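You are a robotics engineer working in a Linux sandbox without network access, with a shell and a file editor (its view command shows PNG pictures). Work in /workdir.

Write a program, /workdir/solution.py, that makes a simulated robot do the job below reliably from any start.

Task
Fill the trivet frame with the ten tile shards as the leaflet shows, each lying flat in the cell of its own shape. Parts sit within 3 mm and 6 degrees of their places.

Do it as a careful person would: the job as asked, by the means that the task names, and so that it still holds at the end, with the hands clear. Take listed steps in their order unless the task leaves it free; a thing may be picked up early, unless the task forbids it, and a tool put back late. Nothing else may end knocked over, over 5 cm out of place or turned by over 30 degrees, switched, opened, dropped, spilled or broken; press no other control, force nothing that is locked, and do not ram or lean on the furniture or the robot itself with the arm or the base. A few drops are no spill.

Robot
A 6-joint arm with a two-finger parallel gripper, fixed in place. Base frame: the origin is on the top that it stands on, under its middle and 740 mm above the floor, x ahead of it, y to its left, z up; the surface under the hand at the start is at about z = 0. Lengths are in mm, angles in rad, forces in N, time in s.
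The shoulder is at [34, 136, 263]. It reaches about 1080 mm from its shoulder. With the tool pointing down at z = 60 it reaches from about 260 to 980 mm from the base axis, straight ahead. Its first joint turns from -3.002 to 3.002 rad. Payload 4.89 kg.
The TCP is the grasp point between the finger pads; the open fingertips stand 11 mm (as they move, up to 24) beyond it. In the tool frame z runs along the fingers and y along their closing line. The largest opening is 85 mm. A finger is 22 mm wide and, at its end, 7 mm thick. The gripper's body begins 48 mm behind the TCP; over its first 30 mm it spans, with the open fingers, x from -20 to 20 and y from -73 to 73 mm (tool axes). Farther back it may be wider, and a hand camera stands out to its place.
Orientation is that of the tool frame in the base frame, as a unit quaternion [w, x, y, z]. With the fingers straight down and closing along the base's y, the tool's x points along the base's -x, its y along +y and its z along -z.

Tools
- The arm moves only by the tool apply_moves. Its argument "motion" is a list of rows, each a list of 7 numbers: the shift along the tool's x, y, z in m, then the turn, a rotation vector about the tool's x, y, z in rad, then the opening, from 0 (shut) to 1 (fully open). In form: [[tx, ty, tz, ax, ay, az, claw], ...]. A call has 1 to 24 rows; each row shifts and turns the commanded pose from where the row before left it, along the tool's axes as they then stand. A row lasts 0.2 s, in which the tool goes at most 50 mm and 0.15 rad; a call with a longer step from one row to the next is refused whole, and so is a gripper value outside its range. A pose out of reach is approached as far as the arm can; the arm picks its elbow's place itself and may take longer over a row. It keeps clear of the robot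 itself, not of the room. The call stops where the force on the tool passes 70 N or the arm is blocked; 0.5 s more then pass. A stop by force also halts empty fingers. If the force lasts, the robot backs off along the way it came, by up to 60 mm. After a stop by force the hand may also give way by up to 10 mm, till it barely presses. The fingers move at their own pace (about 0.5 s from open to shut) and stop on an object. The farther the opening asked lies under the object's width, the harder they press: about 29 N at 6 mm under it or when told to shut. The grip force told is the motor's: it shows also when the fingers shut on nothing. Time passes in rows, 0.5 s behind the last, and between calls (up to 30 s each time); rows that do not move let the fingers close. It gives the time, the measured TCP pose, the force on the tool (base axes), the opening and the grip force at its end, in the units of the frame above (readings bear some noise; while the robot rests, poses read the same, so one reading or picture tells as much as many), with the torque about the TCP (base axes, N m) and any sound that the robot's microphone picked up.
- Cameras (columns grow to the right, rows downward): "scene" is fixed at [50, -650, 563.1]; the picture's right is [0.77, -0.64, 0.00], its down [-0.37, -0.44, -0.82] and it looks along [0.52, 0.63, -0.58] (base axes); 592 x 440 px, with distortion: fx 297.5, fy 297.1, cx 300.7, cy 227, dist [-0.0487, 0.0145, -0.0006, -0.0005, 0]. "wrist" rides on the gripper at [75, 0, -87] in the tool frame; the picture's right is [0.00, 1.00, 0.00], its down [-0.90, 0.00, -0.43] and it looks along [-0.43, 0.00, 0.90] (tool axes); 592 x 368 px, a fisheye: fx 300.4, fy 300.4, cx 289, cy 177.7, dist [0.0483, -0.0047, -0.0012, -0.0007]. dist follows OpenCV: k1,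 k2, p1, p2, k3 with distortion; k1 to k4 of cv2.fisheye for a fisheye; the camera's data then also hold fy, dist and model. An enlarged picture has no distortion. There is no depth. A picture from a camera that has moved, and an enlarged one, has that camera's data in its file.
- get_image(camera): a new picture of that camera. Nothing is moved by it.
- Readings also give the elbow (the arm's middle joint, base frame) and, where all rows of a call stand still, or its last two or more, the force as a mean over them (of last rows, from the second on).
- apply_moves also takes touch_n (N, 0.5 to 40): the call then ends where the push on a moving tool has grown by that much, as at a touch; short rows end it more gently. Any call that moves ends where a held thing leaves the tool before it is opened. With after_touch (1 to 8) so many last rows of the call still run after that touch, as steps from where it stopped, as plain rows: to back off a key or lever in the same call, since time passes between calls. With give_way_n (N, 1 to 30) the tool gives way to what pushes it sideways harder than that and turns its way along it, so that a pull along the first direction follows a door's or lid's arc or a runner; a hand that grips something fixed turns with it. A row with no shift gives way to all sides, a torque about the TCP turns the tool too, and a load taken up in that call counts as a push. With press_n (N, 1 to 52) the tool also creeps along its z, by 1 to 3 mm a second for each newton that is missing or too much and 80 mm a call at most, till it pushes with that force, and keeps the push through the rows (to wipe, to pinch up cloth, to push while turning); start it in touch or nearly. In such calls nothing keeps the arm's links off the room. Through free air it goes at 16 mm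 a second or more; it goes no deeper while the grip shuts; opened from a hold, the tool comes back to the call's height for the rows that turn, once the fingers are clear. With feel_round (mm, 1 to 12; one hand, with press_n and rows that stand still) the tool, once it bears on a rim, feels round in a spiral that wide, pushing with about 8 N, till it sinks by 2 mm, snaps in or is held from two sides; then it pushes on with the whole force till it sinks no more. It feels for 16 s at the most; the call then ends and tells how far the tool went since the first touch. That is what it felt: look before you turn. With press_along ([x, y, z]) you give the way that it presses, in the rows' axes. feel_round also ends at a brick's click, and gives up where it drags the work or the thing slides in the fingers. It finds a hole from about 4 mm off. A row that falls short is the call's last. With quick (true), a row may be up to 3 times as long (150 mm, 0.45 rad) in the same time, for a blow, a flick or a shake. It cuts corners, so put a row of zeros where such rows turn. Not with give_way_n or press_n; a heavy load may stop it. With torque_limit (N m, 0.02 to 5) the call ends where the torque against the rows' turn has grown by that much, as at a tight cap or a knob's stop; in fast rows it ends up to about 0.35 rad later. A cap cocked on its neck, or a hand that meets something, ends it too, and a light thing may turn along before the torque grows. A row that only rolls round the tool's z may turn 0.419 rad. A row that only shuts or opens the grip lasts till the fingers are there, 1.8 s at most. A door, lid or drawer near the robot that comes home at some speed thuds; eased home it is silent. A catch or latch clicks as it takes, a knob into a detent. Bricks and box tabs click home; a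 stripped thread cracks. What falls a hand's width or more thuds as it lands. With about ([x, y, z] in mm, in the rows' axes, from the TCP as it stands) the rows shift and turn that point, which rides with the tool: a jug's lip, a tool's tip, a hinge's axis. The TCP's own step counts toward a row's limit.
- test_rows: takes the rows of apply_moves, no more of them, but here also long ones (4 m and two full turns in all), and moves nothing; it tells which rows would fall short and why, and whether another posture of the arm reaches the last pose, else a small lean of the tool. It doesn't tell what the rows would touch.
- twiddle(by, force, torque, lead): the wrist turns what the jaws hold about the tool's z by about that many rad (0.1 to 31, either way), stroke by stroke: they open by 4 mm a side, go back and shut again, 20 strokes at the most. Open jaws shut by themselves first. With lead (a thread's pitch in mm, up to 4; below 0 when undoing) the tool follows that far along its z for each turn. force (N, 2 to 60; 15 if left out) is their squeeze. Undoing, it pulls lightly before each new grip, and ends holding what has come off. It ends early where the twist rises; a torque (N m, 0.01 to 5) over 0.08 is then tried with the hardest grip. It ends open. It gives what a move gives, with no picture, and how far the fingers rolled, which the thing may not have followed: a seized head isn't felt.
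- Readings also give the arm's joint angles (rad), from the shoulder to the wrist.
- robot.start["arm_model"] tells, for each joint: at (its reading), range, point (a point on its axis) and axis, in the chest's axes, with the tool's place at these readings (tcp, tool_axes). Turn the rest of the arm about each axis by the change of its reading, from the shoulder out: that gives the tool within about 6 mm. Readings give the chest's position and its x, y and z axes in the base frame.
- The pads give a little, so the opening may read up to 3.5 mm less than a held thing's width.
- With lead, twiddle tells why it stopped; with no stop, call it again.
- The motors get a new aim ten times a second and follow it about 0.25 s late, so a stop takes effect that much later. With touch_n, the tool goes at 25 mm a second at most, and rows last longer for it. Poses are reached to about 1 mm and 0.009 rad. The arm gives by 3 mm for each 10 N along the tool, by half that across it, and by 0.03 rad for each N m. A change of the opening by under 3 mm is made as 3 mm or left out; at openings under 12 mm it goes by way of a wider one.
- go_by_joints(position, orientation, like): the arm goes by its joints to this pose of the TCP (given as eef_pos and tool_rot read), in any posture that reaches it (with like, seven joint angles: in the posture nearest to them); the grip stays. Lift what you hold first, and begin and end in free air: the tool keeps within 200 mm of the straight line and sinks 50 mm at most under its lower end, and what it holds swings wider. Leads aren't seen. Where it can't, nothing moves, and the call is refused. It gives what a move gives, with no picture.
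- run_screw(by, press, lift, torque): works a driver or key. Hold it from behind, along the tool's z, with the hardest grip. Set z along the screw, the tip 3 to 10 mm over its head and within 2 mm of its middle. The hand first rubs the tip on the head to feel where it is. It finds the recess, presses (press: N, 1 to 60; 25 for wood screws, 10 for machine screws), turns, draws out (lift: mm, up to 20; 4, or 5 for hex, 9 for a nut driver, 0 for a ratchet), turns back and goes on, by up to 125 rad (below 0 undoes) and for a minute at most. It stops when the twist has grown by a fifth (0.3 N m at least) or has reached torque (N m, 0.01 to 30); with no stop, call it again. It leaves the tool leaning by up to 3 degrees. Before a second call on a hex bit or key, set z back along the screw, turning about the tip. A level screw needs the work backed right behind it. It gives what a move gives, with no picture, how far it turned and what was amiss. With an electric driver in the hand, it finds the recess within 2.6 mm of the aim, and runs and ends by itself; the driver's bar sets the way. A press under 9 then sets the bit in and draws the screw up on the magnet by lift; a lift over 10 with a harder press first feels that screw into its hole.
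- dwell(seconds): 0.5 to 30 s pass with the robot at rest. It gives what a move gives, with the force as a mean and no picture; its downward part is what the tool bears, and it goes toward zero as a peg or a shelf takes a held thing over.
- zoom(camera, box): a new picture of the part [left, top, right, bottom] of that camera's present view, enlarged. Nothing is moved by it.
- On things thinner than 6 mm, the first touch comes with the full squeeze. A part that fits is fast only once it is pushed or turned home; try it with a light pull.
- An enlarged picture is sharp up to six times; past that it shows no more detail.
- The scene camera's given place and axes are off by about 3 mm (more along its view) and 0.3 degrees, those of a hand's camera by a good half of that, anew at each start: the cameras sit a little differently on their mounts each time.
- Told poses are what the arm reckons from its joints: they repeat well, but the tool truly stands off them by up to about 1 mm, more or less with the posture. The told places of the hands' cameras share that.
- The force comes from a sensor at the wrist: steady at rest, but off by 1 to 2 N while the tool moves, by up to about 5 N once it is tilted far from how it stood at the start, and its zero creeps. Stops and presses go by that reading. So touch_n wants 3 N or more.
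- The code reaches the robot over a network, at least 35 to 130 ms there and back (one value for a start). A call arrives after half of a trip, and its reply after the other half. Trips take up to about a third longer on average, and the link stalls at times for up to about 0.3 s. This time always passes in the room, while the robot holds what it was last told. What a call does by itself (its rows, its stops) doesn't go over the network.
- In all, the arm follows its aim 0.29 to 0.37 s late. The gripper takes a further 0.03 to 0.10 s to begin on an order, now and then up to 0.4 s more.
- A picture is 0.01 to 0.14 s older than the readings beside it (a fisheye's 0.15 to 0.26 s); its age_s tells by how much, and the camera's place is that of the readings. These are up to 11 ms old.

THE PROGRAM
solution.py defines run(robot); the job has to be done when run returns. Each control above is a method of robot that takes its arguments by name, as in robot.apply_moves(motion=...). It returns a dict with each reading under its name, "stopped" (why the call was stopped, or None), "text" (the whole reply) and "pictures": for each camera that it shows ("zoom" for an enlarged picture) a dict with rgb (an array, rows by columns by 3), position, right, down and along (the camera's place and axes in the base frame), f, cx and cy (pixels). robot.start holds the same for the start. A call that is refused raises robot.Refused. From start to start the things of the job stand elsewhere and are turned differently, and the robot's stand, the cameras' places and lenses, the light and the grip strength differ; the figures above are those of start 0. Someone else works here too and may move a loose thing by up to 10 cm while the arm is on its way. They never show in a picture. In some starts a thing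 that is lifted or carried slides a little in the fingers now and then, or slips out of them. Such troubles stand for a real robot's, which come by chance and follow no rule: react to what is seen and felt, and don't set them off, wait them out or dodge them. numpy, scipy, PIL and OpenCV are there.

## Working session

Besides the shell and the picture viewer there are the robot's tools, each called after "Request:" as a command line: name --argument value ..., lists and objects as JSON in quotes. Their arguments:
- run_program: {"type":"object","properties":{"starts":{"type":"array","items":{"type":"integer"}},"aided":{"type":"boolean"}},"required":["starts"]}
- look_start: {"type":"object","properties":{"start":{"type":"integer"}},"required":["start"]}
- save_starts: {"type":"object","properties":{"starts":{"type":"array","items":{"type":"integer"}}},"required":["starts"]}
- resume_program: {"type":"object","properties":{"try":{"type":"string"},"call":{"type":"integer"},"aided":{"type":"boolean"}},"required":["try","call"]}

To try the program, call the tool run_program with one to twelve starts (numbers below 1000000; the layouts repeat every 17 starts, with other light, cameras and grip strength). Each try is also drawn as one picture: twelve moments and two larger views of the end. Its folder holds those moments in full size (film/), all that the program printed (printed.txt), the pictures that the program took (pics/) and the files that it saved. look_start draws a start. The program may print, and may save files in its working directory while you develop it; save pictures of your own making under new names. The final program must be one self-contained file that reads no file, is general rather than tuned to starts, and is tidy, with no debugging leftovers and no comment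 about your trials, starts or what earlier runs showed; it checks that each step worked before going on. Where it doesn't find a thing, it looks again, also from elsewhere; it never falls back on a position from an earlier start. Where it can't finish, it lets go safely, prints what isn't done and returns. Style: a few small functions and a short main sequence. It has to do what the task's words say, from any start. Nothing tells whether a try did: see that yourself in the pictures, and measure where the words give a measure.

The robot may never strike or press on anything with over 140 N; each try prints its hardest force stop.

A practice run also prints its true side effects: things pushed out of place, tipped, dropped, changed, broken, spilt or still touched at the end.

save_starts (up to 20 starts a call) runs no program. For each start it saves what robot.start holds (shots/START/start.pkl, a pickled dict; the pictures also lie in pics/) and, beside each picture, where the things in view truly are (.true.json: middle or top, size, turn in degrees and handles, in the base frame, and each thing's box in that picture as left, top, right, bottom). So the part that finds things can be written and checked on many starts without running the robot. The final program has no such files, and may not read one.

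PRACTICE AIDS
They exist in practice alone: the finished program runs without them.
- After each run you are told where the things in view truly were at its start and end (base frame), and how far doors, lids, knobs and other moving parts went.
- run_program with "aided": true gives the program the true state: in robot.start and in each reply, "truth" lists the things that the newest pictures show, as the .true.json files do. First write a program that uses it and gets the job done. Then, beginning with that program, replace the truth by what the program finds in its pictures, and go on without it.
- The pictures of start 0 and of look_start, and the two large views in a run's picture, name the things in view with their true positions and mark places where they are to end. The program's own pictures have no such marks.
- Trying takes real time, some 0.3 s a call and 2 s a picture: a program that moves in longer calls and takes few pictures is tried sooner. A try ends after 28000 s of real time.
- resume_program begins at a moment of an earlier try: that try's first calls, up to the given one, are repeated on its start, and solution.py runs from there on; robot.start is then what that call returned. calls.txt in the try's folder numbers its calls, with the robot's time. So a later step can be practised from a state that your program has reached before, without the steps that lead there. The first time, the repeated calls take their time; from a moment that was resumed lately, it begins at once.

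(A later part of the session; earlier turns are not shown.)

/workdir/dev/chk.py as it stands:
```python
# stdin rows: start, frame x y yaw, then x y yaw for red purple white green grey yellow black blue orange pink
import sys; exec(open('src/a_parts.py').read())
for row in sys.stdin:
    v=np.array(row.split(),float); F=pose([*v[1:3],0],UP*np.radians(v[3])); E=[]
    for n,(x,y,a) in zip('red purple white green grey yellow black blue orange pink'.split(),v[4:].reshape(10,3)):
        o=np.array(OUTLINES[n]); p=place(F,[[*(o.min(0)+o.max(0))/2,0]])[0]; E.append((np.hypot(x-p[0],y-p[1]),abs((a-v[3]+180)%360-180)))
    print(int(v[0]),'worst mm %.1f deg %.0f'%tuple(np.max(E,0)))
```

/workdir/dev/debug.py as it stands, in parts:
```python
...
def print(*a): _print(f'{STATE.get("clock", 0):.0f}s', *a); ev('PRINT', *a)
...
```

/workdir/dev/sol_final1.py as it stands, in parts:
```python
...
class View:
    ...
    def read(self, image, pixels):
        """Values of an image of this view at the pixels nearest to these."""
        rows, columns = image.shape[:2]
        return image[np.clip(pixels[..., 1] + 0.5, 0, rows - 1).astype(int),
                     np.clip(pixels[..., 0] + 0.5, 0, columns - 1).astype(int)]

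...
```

Request:
run_program --starts '[170003,170005,170006,170007,170009,170011,170012,170013,170014,170015,170016]'

```text
start 170003: the program ran to its end; ended at 431 s after 318 calls; force stops 0; side effects: none; picture: runs/019_start170003/film.png
truly, at the start (base frame, mm): trivet frame middle [415.0, -260.0, 11.0], turned -176.0 degrees; red tile shard middle [437.0, -402.0, 9.0], turned -77.0 degrees; purple tile shard middle [325.0, -449.0, 9.0], turned -128.0 degrees; white tile shard middle [446.0, -61.0, 9.0], turned -57.0 degrees; green tile shard middle [585.0, -274.0, 9.0], turned -70.0 degrees; grey tile shard middle [305.0, -105.0, 9.0], turned 11.0 degrees; yellow tile shard middle [630.0, -414.0, 9.0], turned -11.0 degrees; black tile shard middle [530.0, -461.0, 9.0], turned -142.0 degrees; blue tile shard middle [545.0, -96.0, 9.0], turned 33.0 degrees; orange tile shard middle [781.0, -309.0, 9.0], turned 145.0 degrees; pink tile shard middle [194.0, -383.0, 9.0], turned 33.0 degrees
truly, at the end (base frame, mm): trivet frame middle [415.0, -260.0, 11.0], turned -176.0 degrees; red tile shard middle [475.0, -309.0, 25.0], turned -175.0 degrees; purple tile shard middle [427.0, -308.0, 25.0], turned -176.0 degrees; white tile shard middle [371.0, -316.0, 25.0], turned -176.0 degrees; green tile shard middle [377.0, -286.0, 25.0], turned -176.0 degrees; grey tile shard middle [476.0, -259.0, 25.0], turned -175.0 degrees; yellow tile shard middle [435.0, -260.0, 25.0], turned -175.0 degrees; black tile shard middle [376.0, -252.0, 25.0], turned -176.0 degrees; blue tile shard middle [457.0, -207.0, 25.0], turned -176.0 degrees; orange tile shard middle [398.0, -211.0, 25.0], turned -176.0 degrees; pink tile shard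 middle [358.0, -212.0, 25.0], turned -175.0 degrees; leaflet middle [454.0, -626.0, 133.0], turned -179.0 degrees
All ten shards lie in their cells.

start 170005: the program ran to its end; ended at 606 s after 460 calls; force stops 0; side effects: none; picture: runs/019_start170005/film.png
truly, at the start (base frame, mm): trivet frame middle [453.0, -200.0, 11.0], turned -177.0 degrees; red tile shard middle [275.0, -323.0, 9.0], turned 14.0 degrees; purple tile shard middle [153.0, -276.0, 9.0], turned -125.0 degrees; white tile shard middle [714.0, -158.0, 9.0], turned 138.0 degrees; green tile shard middle [665.0, -438.0, 9.0], turned -1.0 degrees; grey tile shard middle [242.0, -146.0, 9.0], turned 66.0 degrees; yellow tile shard middle [508.0, -353.0, 9.0], turned 111.0 degrees; black tile shard middle [400.0, -363.0, 9.0], turned -100.0 degrees; blue tile shard middle [293.0, -241.0, 9.0], turned -8.0 degrees; orange tile shard middle [427.0, -18.0, 9.0], turned 23.0 degrees; pink tile shard middle [342.0, 11.0, 9.0], turned 80.0 degrees
truly, at the end (base frame, mm): trivet frame middle [453.0, -200.0, 11.0], turned -177.0 degrees; red tile shard middle [511.0, -250.0, 25.0], turned -177.0 degrees; purple tile shard middle [464.0, -248.0, 25.0], turned -178.0 degrees; white tile shard middle [408.0, -255.0, 25.0], turned -177.0 degrees; green tile shard middle [414.0, -225.0, 25.0], turned -177.0 degrees; grey tile shard middle [514.0, -201.0, 25.0], turned -177.0 degrees; yellow tile shard middle [474.0, -201.0, 25.0], turned -176.0 degrees; black tile shard middle [415.0, -191.0, 25.0], turned -178.0 degrees; blue tile shard middle [497.0, -148.0, 25.0], turned -177.0 degrees; orange tile shard middle [438.0, -150.0, 25.0], turned -178.0 degrees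; pink tile shard middle [398.0, -151.0, 25.0], turned -177.0 degrees; leaflet middle [366.0, -566.0, 133.0], turned 179.0 degrees
purple shard: stopped in row 4: the held thing left the tool
grey shard: stopped in row 4: the held thing left the tool
orange shard: stopped in row 16: the held thing left the tool
All ten shards lie in their cells.

start 170006: the program ran to its end; ended at 476 s after 351 calls; force stops 0; side effects: none; picture: runs/019_start170006/film.png
truly, at the start (base frame, mm): trivet frame middle [525.0, -307.0, 11.0], turned -178.0 degrees; red tile shard middle [323.0, -359.0, 9.0], turned 34.0 degrees; purple tile shard middle [309.0, -268.0, 9.0], turned -56.0 degrees; white tile shard middle [711.0, -90.0, 9.0], turned 69.0 degrees; green tile shard middle [863.0, -490.0, 9.0], turned 117.0 degrees; grey tile shard middle [157.0, -343.0, 9.0], turned 22.0 degrees; yellow tile shard middle [734.0, -336.0, 9.0], turned 176.0 degrees; black tile shard middle [502.0, -511.0, 9.0], turned 138.0 degrees; blue tile shard middle [292.0, -505.0, 9.0], turned 150.0 degrees; orange tile shard middle [932.0, -333.0, 9.0], turned 119.0 degrees; pink tile shard middle [386.0, -260.0, 9.0], turned -94.0 degrees; leaflet middle [530.0, -684.0, 133.0], turned -180.0 degrees
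truly, at the end (base frame, mm): trivet frame middle [525.0, -307.0, 11.0], turned -178.0 degrees; red tile shard middle [581.0, -358.0, 25.0], turned -177.0 degrees; purple tile shard middle [534.0, -355.0, 25.0], turned -178.0 degrees; white tile shard middle [479.0, -363.0, 25.0], turned -178.0 degrees; green tile shard middle [485.0, -332.0, 25.0], turned -178.0 degrees; grey tile shard middle [586.0, -309.0, 25.0], turned -178.0 degrees; yellow tile shard middle [545.0, -308.0, 25.0], turned -178.0 degrees; black tile shard middle [488.0, -298.0, 25.0], turned -178.0 degrees; blue tile shard middle [568.0, -256.0, 25.0], turned -178.0 degrees; orange tile shard middle [509.0, -258.0, 25.0], turned -178.0 degrees; pink tile shard middle [470.0, -258.0, 25.0], turned -178.0 degrees; leaflet middle [530.0, -684.0, 133.0], turned -180.0 degrees
orange shard: stopped in row 5: the held thing left the tool
All ten shards lie in their cells.

start 170007: the program ran to its end; ended at 379 s after 295 calls; force stops 0; side effects: none; picture: runs/019_start170007/film.png
truly, at the start (base frame, mm): trivet frame middle [654.0, -226.0, 11.0], turned -76.0 degrees; red tile shard middle [407.0, -313.0, 9.0], turned -129.0 degrees; purple tile shard middle [444.0, -92.0, 9.0], turned -151.0 degrees; white tile shard middle [666.0, -23.0, 9.0], turned -98.0 degrees; green tile shard middle [759.0, -383.0, 9.0], turned 174.0 degrees; grey tile shard middle [383.0, -197.0, 9.0], turned 41.0 degrees; yellow tile shard middle [468.0, -5.0, 9.0], turned -66.0 degrees; black tile shard middle [599.0, -397.0, 9.0], turned 34.0 degrees; blue tile shard middle [491.0, -371.0, 9.0], turned -1.0 degrees; orange tile shard middle [901.0, -293.0, 9.0], turned 162.0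 degrees; pink tile shard middle [560.0, -35.0, 9.0], turned 170.0 degrees; leaflet middle [539.0, -566.0, 133.0], turned -179.0 degrees
truly, at the end (base frame, mm): trivet frame middle [654.0, -226.0, 11.0], turned -76.0 degrees; red tile shard middle [693.0, -160.0, 25.0], turned -76.0 degrees; purple tile shard middle [699.0, -208.0, 25.0], turned -76.0 degrees; white tile shard middle [718.0, -260.0, 25.0], turned -76.0 degrees; green tile shard middle [686.0, -261.0, 25.0], turned -76.0 degrees; grey tile shard middle [643.0, -167.0, 25.0], turned -76.0 degrees; yellow tile shard middle [651.0, -206.0, 25.0], turned -76.0 degrees; black tile shard middle [652.0, -265.0, 25.0], turned -76.0 degrees; blue tile shard middle [595.0, -194.0, 25.0], turned -76.0 degrees; orange tile shard middle [608.0, -252.0, 25.0], turned -77.0 degrees; pink tile shard middle [616.0, -291.0, 25.0], turned -75.0 degrees; leaflet middle [539.0, -566.0, 133.0], turned -179.0 degrees
All ten shards lie in their cells.

start 170009: the program ran to its end; ended at 580 s after 446 calls; force stops 0; side effects: none; picture: runs/019_start170009/film.png
truly, at the start (base frame, mm): trivet frame middle [623.0, -140.0, 11.0], turned 118.0 degrees; red tile shard middle [459.0, -458.0, 9.0], turned 73.0 degrees; purple tile shard middle [78.0, -427.0, 9.0], turned 19.0 degrees; white tile shard middle [804.0, -456.0, 9.0], turned 67.0 degrees; green tile shard middle [629.0, -512.0, 9.0], turned -4.0 degrees; grey tile shard middle [291.0, -261.0, 9.0], turned -91.0 degrees; yellow tile shard middle [422.0, -354.0, 9.0], turned 169.0 degrees; black tile shard middle [603.0, -403.0, 9.0], turned 51.0 degrees; blue tile shard middle [209.0, -395.0, 9.0], turned -37.0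 degrees; orange tile shard middle [711.0, -325.0, 9.0], turned -159.0 degrees; pink tile shard middle [454.0, -203.0, 9.0], turned -154.0 degrees
truly, at the end (base frame, mm): trivet frame middle [623.0, -140.0, 11.0], turned 118.0 degrees; red tile shard middle [602.0, -213.0, 25.0], turned 118.0 degrees; purple tile shard middle [585.0, -170.0, 25.0], turned 118.0 degrees; white tile shard middle [554.0, -122.0, 25.0], turned 118.0 degrees; green tile shard middle [584.0, -114.0, 25.0], turned 118.0 degrees; grey tile shard middle [649.0, -195.0, 25.0], turned 118.0 degrees; yellow tile shard middle [631.0, -157.0, 25.0], turned 118.0 degrees; black tile shard middle [616.0, -101.0, 25.0], turned 118.0 degrees; blue tile shard middle [689.0, -157.0, 25.0], turned 118.0 degrees; orange tile shard middle [661.0, -105.0, 25.0], turned 118.0 degrees; pink tile shard middle [644.0, -68.0, 25.0], turned 118.0 degrees
green shard: stopped in row 4: the held thing left the tool
white shard: stopped in row 5: the held thing left the tool
blue shard: stopped in row 16: the held thing left the tool
All ten shards lie in their cells.

start 170011: the program ran to its end; ended at 498 s after 378 calls; force stops 0; side effects: none; picture: runs/019_start170011/film.png
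truly, at the start (base frame, mm): trivet frame middle [356.0, -270.0, 11.0], turned 176.0 degrees; red tile shard middle [95.0, -258.0, 9.0], turned 49.0 degrees; purple tile shard middle [194.0, -276.0, 9.0], turned -88.0 degrees; white tile shard middle [513.0, -447.0, 9.0], turned 166.0 degrees; green tile shard middle [522.0, -128.0, 9.0], turned 28.0 degrees; grey tile shard middle [188.0, -427.0, 9.0], turned 7.0 degrees; yellow tile shard middle [359.0, -429.0, 9.0], turned -94.0 degrees; black tile shard middle [646.0, -222.0, 9.0], turned -114.0 degrees; blue tile shard middle [63.0, -420.0, 9.0], turned 128.0 degrees; orange tile shard middle [532.0, -338.0, 9.0], turned 70.0 degrees; pink tile shard middle [404.0, -118.0, 9.0], turned -25.0 degrees
truly, at the end (base frame, mm): trivet frame middle [356.0, -270.0, 11.0], turned 176.0 degrees; red tile shard middle [406.0, -326.0, 25.0], turned 176.0 degrees; purple tile shard middle [360.0, -318.0, 25.0], turned 176.0 degrees; white tile shard middle [304.0, -320.0, 25.0], turned 176.0 degrees; green tile shard middle [314.0, -290.0, 25.0], turned 176.0 degrees; grey tile shard middle [416.0, -278.0, 25.0], turned 176.0 degrees; yellow tile shard middle [376.0, -273.0, 25.0], turned 176.0 degrees; black tile shard middle [320.0, -256.0, 25.0], turned 176.0 degrees; blue tile shard middle [405.0, -224.0, 25.0], turned 176.0 degrees; orange tile shard middle [346.0, -219.0, 25.0], turned 176.0 degrees; pink tile shard middle [307.0, -215.0, 25.0], turned 176.0 degrees; leaflet middle [334.0, -630.0, 133.0], turned -180.0 degrees
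All ten shards lie in their cells.

start 170012: the program ran to its end; ended at 426 s after 314 calls; force stops 0; side effects: none; picture: runs/019_start170012/film.png
truly, at the start (base frame, mm): trivet frame middle [378.0, -580.0, 11.0], turned 108.0 degrees; red tile shard middle [532.0, -369.0, 9.0], turned 164.0 degrees; purple tile shard middle [447.0, -306.0, 9.0], turned 137.0 degrees; white tile shard middle [575.0, -621.0, 9.0], turned 19.0 degrees; green tile shard middle [217.0, -626.0, 9.0], turned 73.0 degrees; grey tile shard middle [244.0, -286.0, 9.0], turned 54.0 degrees; yellow tile shard middle [452.0, -753.0, 9.0], turned 65.0 degrees; black tile shard middle [197.0, -768.0, 9.0], turned -29.0 degrees; blue tile shard middle [333.0, -409.0, 9.0], turned 12.0 degrees; orange tile shard middle [397.0, -859.0, 9.0], turned -127.0 degrees; pink tile shard middle [595.0, -475.0, 9.0], turned -82.0 degrees; leaflet middle [23.0, -591.0, 133.0], turned 91.0 degrees
truly, at the end (base frame, mm): trivet frame middle [378.0, -580.0, 11.0], turned 108.0 degrees; red tile shard middle [345.0, -649.0, 25.0], turned 108.0 degrees; purple tile shard middle [334.0, -602.0, 25.0], turned 108.0 degrees; white tile shard middle [312.0, -551.0, 25.0], turned 110.0 degrees; green tile shard middle [344.0, -549.0, 25.0], turned 109.0 degrees; grey tile shard middle [393.0, -639.0, 25.0], turned 108.0 degrees; yellow tile shard middle [383.0, -599.0, 25.0], turned 109.0 degrees; black tile shard middle [377.0, -542.0, 25.0], turned 108.0 degrees; blue tile shard middle [439.0, -607.0, 25.0], turned 108.0 degrees; orange tile shard middle [421.0, -551.0, 25.0], turned 108.0 degrees; pink tile shard middle [410.0, -513.0, 25.0], turned 109.0 degrees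; leaflet middle [23.0, -591.0, 133.0], turned 91.0 degrees
All ten shards lie in their cells.

start 170013: the program ran to its end; ended at 414 s after 313 calls; force stops 0; side effects: none; picture: runs/019_start170013/film.png
truly, at the start (base frame, mm): trivet frame middle [576.0, -257.0, 11.0], turned 179.0 degrees; red tile shard middle [421.0, -266.0, 9.0], turned -37.0 degrees; purple tile shard middle [353.0, -367.0, 9.0], turned -107.0 degrees; white tile shard middle [765.0, -173.0, 9.0], turned -17.0 degrees; green tile shard middle [844.0, -353.0, 9.0], turned -174.0 degrees; grey tile shard middle [445.0, -402.0, 9.0], turned -77.0 degrees; yellow tile shard middle [706.0, -423.0, 9.0], turned 66.0 degrees; black tile shard middle [732.0, -309.0, 9.0], turned -105.0 degrees; blue tile shard middle [581.0, -420.0, 9.0], turned -156.0 degrees; orange tile shard middle [556.0, -38.0, 9.0], turned -39.0 degrees; pink tile shard middle [346.0, -236.0, 9.0], turned -162.0 degrees; leaflet middle [569.0, -576.0, 133.0], turned -179.0 degrees
truly, at the end (base frame, mm): trivet frame middle [576.0, -257.0, 11.0], turned 179.0 degrees; red tile shard middle [630.0, -311.0, 25.0], turned 178.0 degrees; purple tile shard middle [582.0, -306.0, 25.0], turned 179.0 degrees; white tile shard middle [526.0, -308.0, 25.0], turned 179.0 degrees; green tile shard middle [535.0, -280.0, 25.0], turned 179.0 degrees; grey tile shard middle [637.0, -262.0, 25.0], turned 179.0 degrees; yellow tile shard middle [596.0, -259.0, 25.0], turned 178.0 degrees; black tile shard middle [538.0, -245.0, 25.0], turned 178.0 degrees; blue tile shard middle [623.0, -208.0, 25.0], turned 178.0 degrees; orange tile shard middle [564.0, -207.0, 25.0], turned 178.0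 degrees; pink tile shard middle [524.0, -203.0, 25.0], turned 179.0 degrees; leaflet middle [569.0, -576.0, 133.0], turned -179.0 degrees
All ten shards lie in their cells.

start 170014: the program ran to its end; ended at 444 s after 334 calls; force stops 0; side effects: none; picture: runs/019_start170014/film.png
truly, at the start (base frame, mm): trivet frame middle [363.0, -530.0, 11.0], turned -91.0 degrees; red tile shard middle [203.0, -444.0, 9.0], turned 34.0 degrees; purple tile shard middle [396.0, -212.0, 9.0], turned -5.0 degrees; white tile shard middle [545.0, -678.0, 9.0], turned -21.0 degrees; green tile shard middle [369.0, -824.0, 9.0], turned -178.0 degrees; grey tile shard middle [311.0, -349.0, 9.0], turned 82.0 degrees; yellow tile shard middle [177.0, -703.0, 9.0], turned -92.0 degrees; black tile shard middle [184.0, -556.0, 9.0], turned -154.0 degrees; blue tile shard middle [540.0, -436.0, 9.0], turned 26.0 degrees; orange tile shard middle [448.0, -891.0, 9.0], turned -171.0 degrees; pink tile shard middle [584.0, -580.0, 9.0], turned 3.0 degrees; leaflet middle [14.0, -588.0, 133.0], turned 90.0 degrees
truly, at the end (base frame, mm): trivet frame middle [363.0, -530.0, 11.0], turned -91.0 degrees; red tile shard middle [417.0, -477.0, 25.0], turned -92.0 degrees; purple tile shard middle [411.0, -525.0, 25.0], turned -91.0 degrees; white tile shard middle [415.0, -581.0, 25.0], turned -91.0 degrees; green tile shard middle [384.0, -572.0, 25.0], turned -91.0 degrees; grey tile shard middle [368.0, -470.0, 25.0], turned -91.0 degrees; yellow tile shard middle [365.0, -510.0, 25.0], turned -91.0 degrees; black tile shard middle [350.0, -568.0, 25.0], turned -92.0 degrees; blue tile shard middle [315.0, -484.0, 25.0], turned -92.0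 degrees; orange tile shard middle [312.0, -542.0, 25.0], turned -92.0 degrees; pink tile shard middle [309.0, -582.0, 25.0], turned -91.0 degrees; leaflet middle [14.0, -588.0, 133.0], turned 90.0 degrees
All ten shards lie in their cells.

start 170015: the program ran to its end; ended at 394 s after 325 calls; force stops 0; side effects: none; picture: runs/019_start170015/film.png
truly, at the start (base frame, mm): trivet frame middle [572.0, -275.0, 11.0], turned -178.0 degrees; red tile shard middle [424.0, -378.0, 9.0], turned -117.0 degrees; purple tile shard middle [304.0, -360.0, 9.0], turned 73.0 degrees; white tile shard middle [890.0, -362.0, 9.0], turned 112.0 degrees; green tile shard middle [746.0, -416.0, 9.0], turned -6.0 degrees; grey tile shard middle [567.0, -459.0, 9.0], turned 107.0 degrees; yellow tile shard middle [585.0, -120.0, 9.0], turned -18.0 degrees; black tile shard middle [785.0, -312.0, 9.0], turned 111.0 degrees; blue tile shard middle [478.0, -128.0, 9.0], turned -147.0 degrees; orange tile shard middle [857.0, -171.0, 9.0], turned 92.0 degrees; pink tile shard middle [681.0, -102.0, 9.0], turned -100.0 degrees
truly, at the end (base frame, mm): trivet frame middle [572.0, -275.0, 11.0], turned -178.0 degrees; red tile shard middle [628.0, -327.0, 25.0], turned -178.0 degrees; purple tile shard middle [581.0, -323.0, 25.0], turned -178.0 degrees; white tile shard middle [526.0, -331.0, 25.0], turned -178.0 degrees; green tile shard middle [532.0, -299.0, 25.0], turned -178.0 degrees; grey tile shard middle [633.0, -276.0, 25.0], turned -178.0 degrees; yellow tile shard middle [591.0, -277.0, 25.0], turned -178.0 degrees; black tile shard middle [535.0, -265.0, 25.0], turned -178.0 degrees; blue tile shard middle [615.0, -224.0,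 25.0], turned -179.0 degrees; orange tile shard middle [557.0, -225.0, 25.0], turned -178.0 degrees; pink tile shard middle [516.0, -225.0, 25.0], turned -177.0 degrees; leaflet middle [574.0, -628.0, 133.0], turned -177.0 degrees
black shard: the fingers did not close on it
All ten shards lie in their cells.

start 170016: the program ran to its end; ended at 402 s after 321 calls; force stops 0; side effects: none; picture: runs/019_start170016/film.png
truly, at the start (base frame, mm): trivet frame middle [462.0, 61.0, 11.0], turned -134.0 degrees; red tile shard middle [230.0, -27.0, 9.0], turned 38.0 degrees; purple tile shard middle [299.0, -210.0, 9.0], turned -85.0 degrees; white tile shard middle [683.0, 386.0, 9.0], turned -166.0 degrees; green tile shard middle [737.0, 196.0, 9.0], turned 84.0 degrees; grey tile shard middle [460.0, -167.0, 9.0], turned -150.0 degrees; yellow tile shard middle [491.0, 290.0, 9.0], turned -71.0 degrees; black tile shard middle [639.0, 122.0, 9.0], turned 97.0 degrees; blue tile shard middle [551.0, -126.0, 9.0], turned 77.0 degrees; orange tile shard middle [267.0, 185.0, 9.0], turned 135.0 degrees; pink tile shard middle [296.0, 248.0, 9.0], turned -57.0 degrees; leaflet middle [717.0, -179.0, 133.0], turned -135.0 degrees
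truly, at the end (base frame, mm): trivet frame middle [462.0, 61.0, 11.0], turned -134.0 degrees; red tile shard middle [538.0, 63.0, 25.0], turned -134.0 degrees; purple tile shard middle [502.0, 33.0, 25.0], turned -134.0 degrees; white tile shard middle [467.0, -12.0, 25.0], turned -133.0 degrees; green tile shard middle [450.0, 16.0, 25.0], turned -134.0 degrees; grey tile shard middle [506.0, 102.0, 25.0], turned -134.0 degrees; yellow tile shard middle [477.0, 74.0, 25.0], turned -135.0 degrees; black tile shard middle [427.0, 42.0, 25.0], turned -134.0 degrees; blue tile shard middle [458.0, 127.0, 25.0], turned -134.0 degrees; orange tile shard middle [417.0, 86.0, 25.0], turned -134.0 degrees; pink tile shard middle [388.0, 58.0, 25.0], turned -134.0 degrees; leaflet middle [717.0, -179.0, 133.0], turned -135.0 degrees
All ten shards lie in their cells.
```

```bash
cd /workdir
python3 dev/chk.py <<'E'
170003 415 -260 -176 475 -309 -175 427 -308 -176 371 -316 -176 377 -286 -176 476 -259 -175 435 -260 -175 376 -252 -176 457 -207 -176 398 -211 -176 358 -212 -175
170005 453 -200 -177 511 -250 -177 464 -248 -178 408 -255 -177 414 -225 -177 514 -201 -177 474 -201 -176 415 -191 -178 497 -148 -177 438 -150 -178 398 -151 -177
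170006 525 -307 -178 581 -358 -177 534 -355 -178 479 -363 -178 485 -332 -178 586 -309 -178 545 -308 -178 488 -298 -178 568 -256 -178 509 -258 -178 470 -258 -178
170007 654 -226 -76 693 -160 -76 699 -208 -76 718 -260 -76 686 -261 -76 643 -167 -76 651 -206 -76 652 -265 -76 595 -194 -76 608 -252 -77 616 -291 -75
170009 623 -140 118 602 -213 118 585 -170 118 554 -122 118 584 -114 118 649 -195 118 631 -157 118 616 -101 118 689 -157 118 661 -105 118 644 -68 118
170011 356 -270 176 406 -326 176 360 -318 176 304 -320 176 314 -290 176 416 -278 176 376 -273 176 320 -256 176 405 -224 176 346 -219 176 307 -215 176
170012 378 -580 108 345 -649 108 334 -602 108 312 -551 110 344 -549 109 393 -639 108 383 -599 109 377 -542 108 439 -607 108 421 -551 108 410 -513 109
170013 576 -257 179 630 -311 178 582 -306 179 526 -308 179 535 -280 179 637 -262 179 596 -259 178 538 -245 178 623 -208 178 564 -207 178 524 -203 179
170014 363 -530 -91 417 -477 -92 411 -525 -91 415 -581 -91 384 -572 -91 368 -470 -91 365 -510 -91 350 -568 -92 315 -484 -92 312 -542 -92 309 -582 -91
170015 572 -275 -178 628 -327 -178 581 -323 -178 526 -331 -178 532 -299 -178 633 -276 -178 591 -277 -178 535 -265 -178 615 -224 -179 557 -225 -178 516 -225 -177
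170016 462 61 -134 538 63 -134 502 33 -134 467 -12 -133 450 16 -134 506 102 -134 477 74 -135 427 42 -134 458 127 -134 417 86 -134 388 58 -134
E
md5sum solution.py dev/sol_final1.py runs/018_start20417/solution.py runs/019_start170016/solution.py
echo slips $(cat runs/01[89]_*/printed.txt | grep -c "left the tool") in $(grep -l "left the tool" runs/01[89]_*/printed.txt | wc -l); grep -h -v "left the tool\|All ten" runs/01[89]_*/printed.txt; ls runs/019_start170005/film | tail -4
python3 - <<'E'
import cv2,glob,numpy as np
ims=[]
for d in sorted(glob.glob('/workdir/runs/01[89]_*')):
    im=cv2.imread(d+'/film.png'); h,w=im.shape[:2]; c=im[600:,w//2:][20:300,170:470].copy(); c=cv2.resize(c,(260,243)); cv2.putText(c,d.split('start')[1],(4,18),0,.6,(255,255,255),2); ims.append(c)
ims+=[0*ims[0]]*(24-len(ims)); cv2.imwrite('/workdir/view/ends.png',np.vstack([np.hstack(ims[k:k+6]) for k in range(0,24,6)]))
E
```

```text
170003 worst mm 1.7 deg 1
170005 worst mm 1.8 deg 1
170006 worst mm 1.5 deg 1
170007 worst mm 1.3 deg 1
170009 worst mm 1.4 deg 0
170011 worst mm 1.3 deg 0
170012 worst mm 1.0 deg 2
170013 worst mm 1.5 deg 1
170014 worst mm 2.1 deg 1
170015 worst mm 1.5 deg 1
170016 worst mm 1.8 deg 1
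441e899c79d78b0b141505677969c48d  solution.py
441e899c79d78b0b141505677969c48d  dev/sol_final1.py
441e899c79d78b0b141505677969c48d  runs/018_start20417/solution.py
441e899c79d78b0b141505677969c48d  runs/019_start170016/solution.py
slips 13 in 6
red shard: the fingers did not close on it
black shard: the fingers did not close on it
08_307s.png
09_381s.png
10_498s.png
11_606s.png
```

View /workdir/view/ends.png

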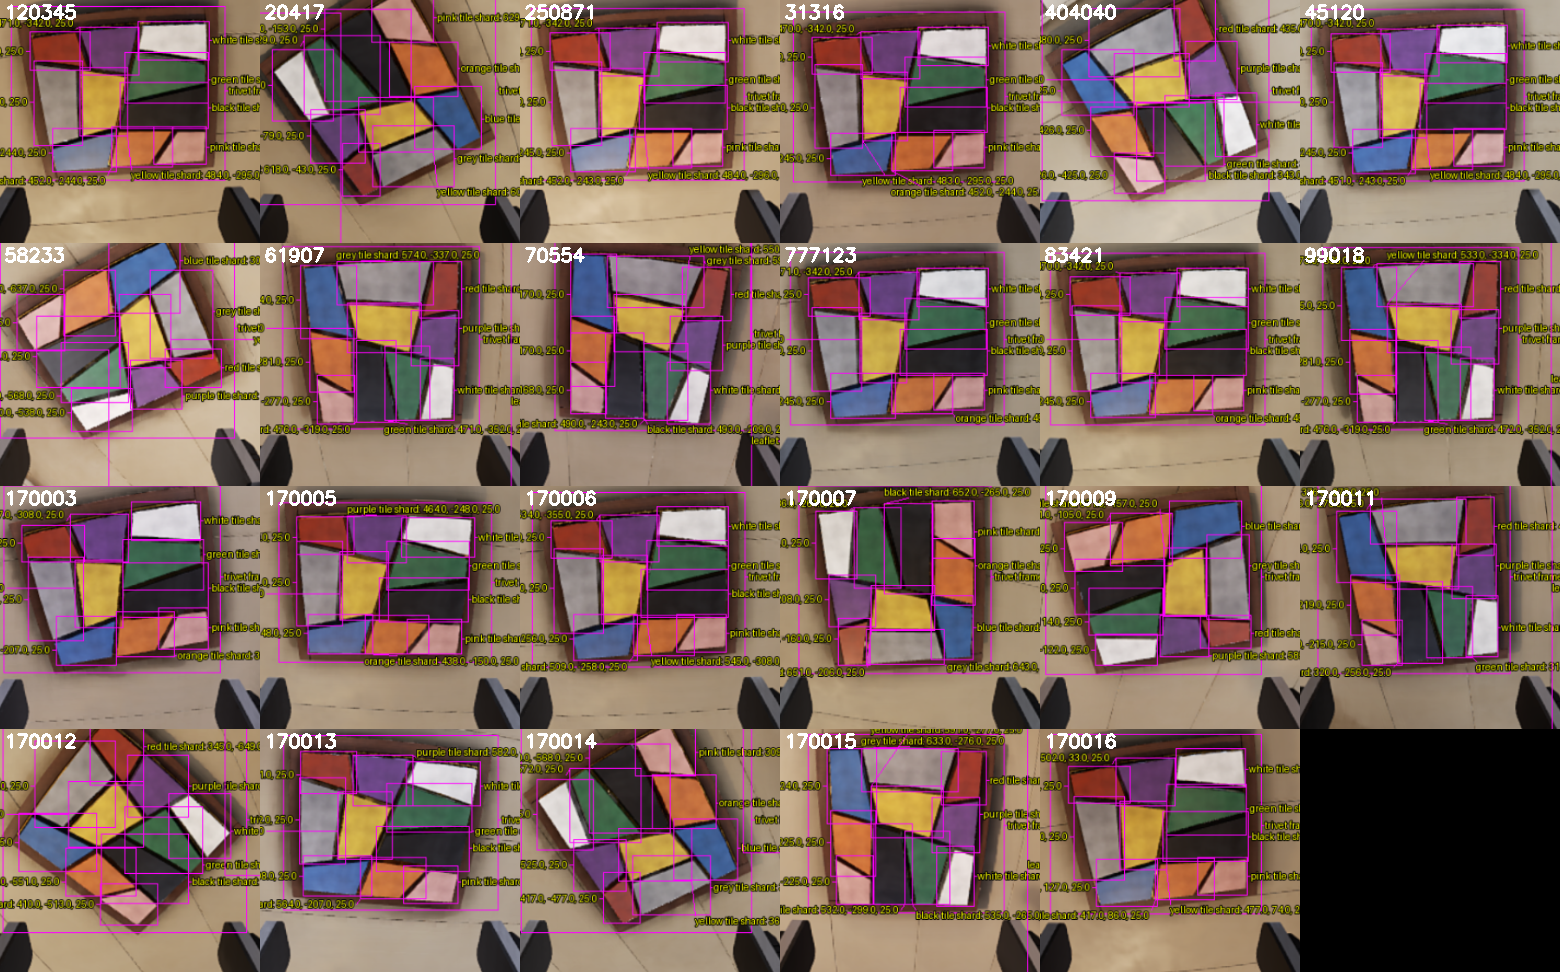

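```bash
cd /workdir && md5sum solution.py dev/sol_final1.py && wc -l solution.py && python3 -c "import ast;ast.parse(open('solution.py').read());print('parses')" && grep -nE "open\(|truth|imread|pickle|np\.load|imwrite" solution.py; echo "grep rc $?"
```

```text
441e899c79d78b0b141505677969c48d  solution.py
441e899c79d78b0b141505677969c48d  dev/sol_final1.py
1343 solution.py
parses
grep rc 1
```

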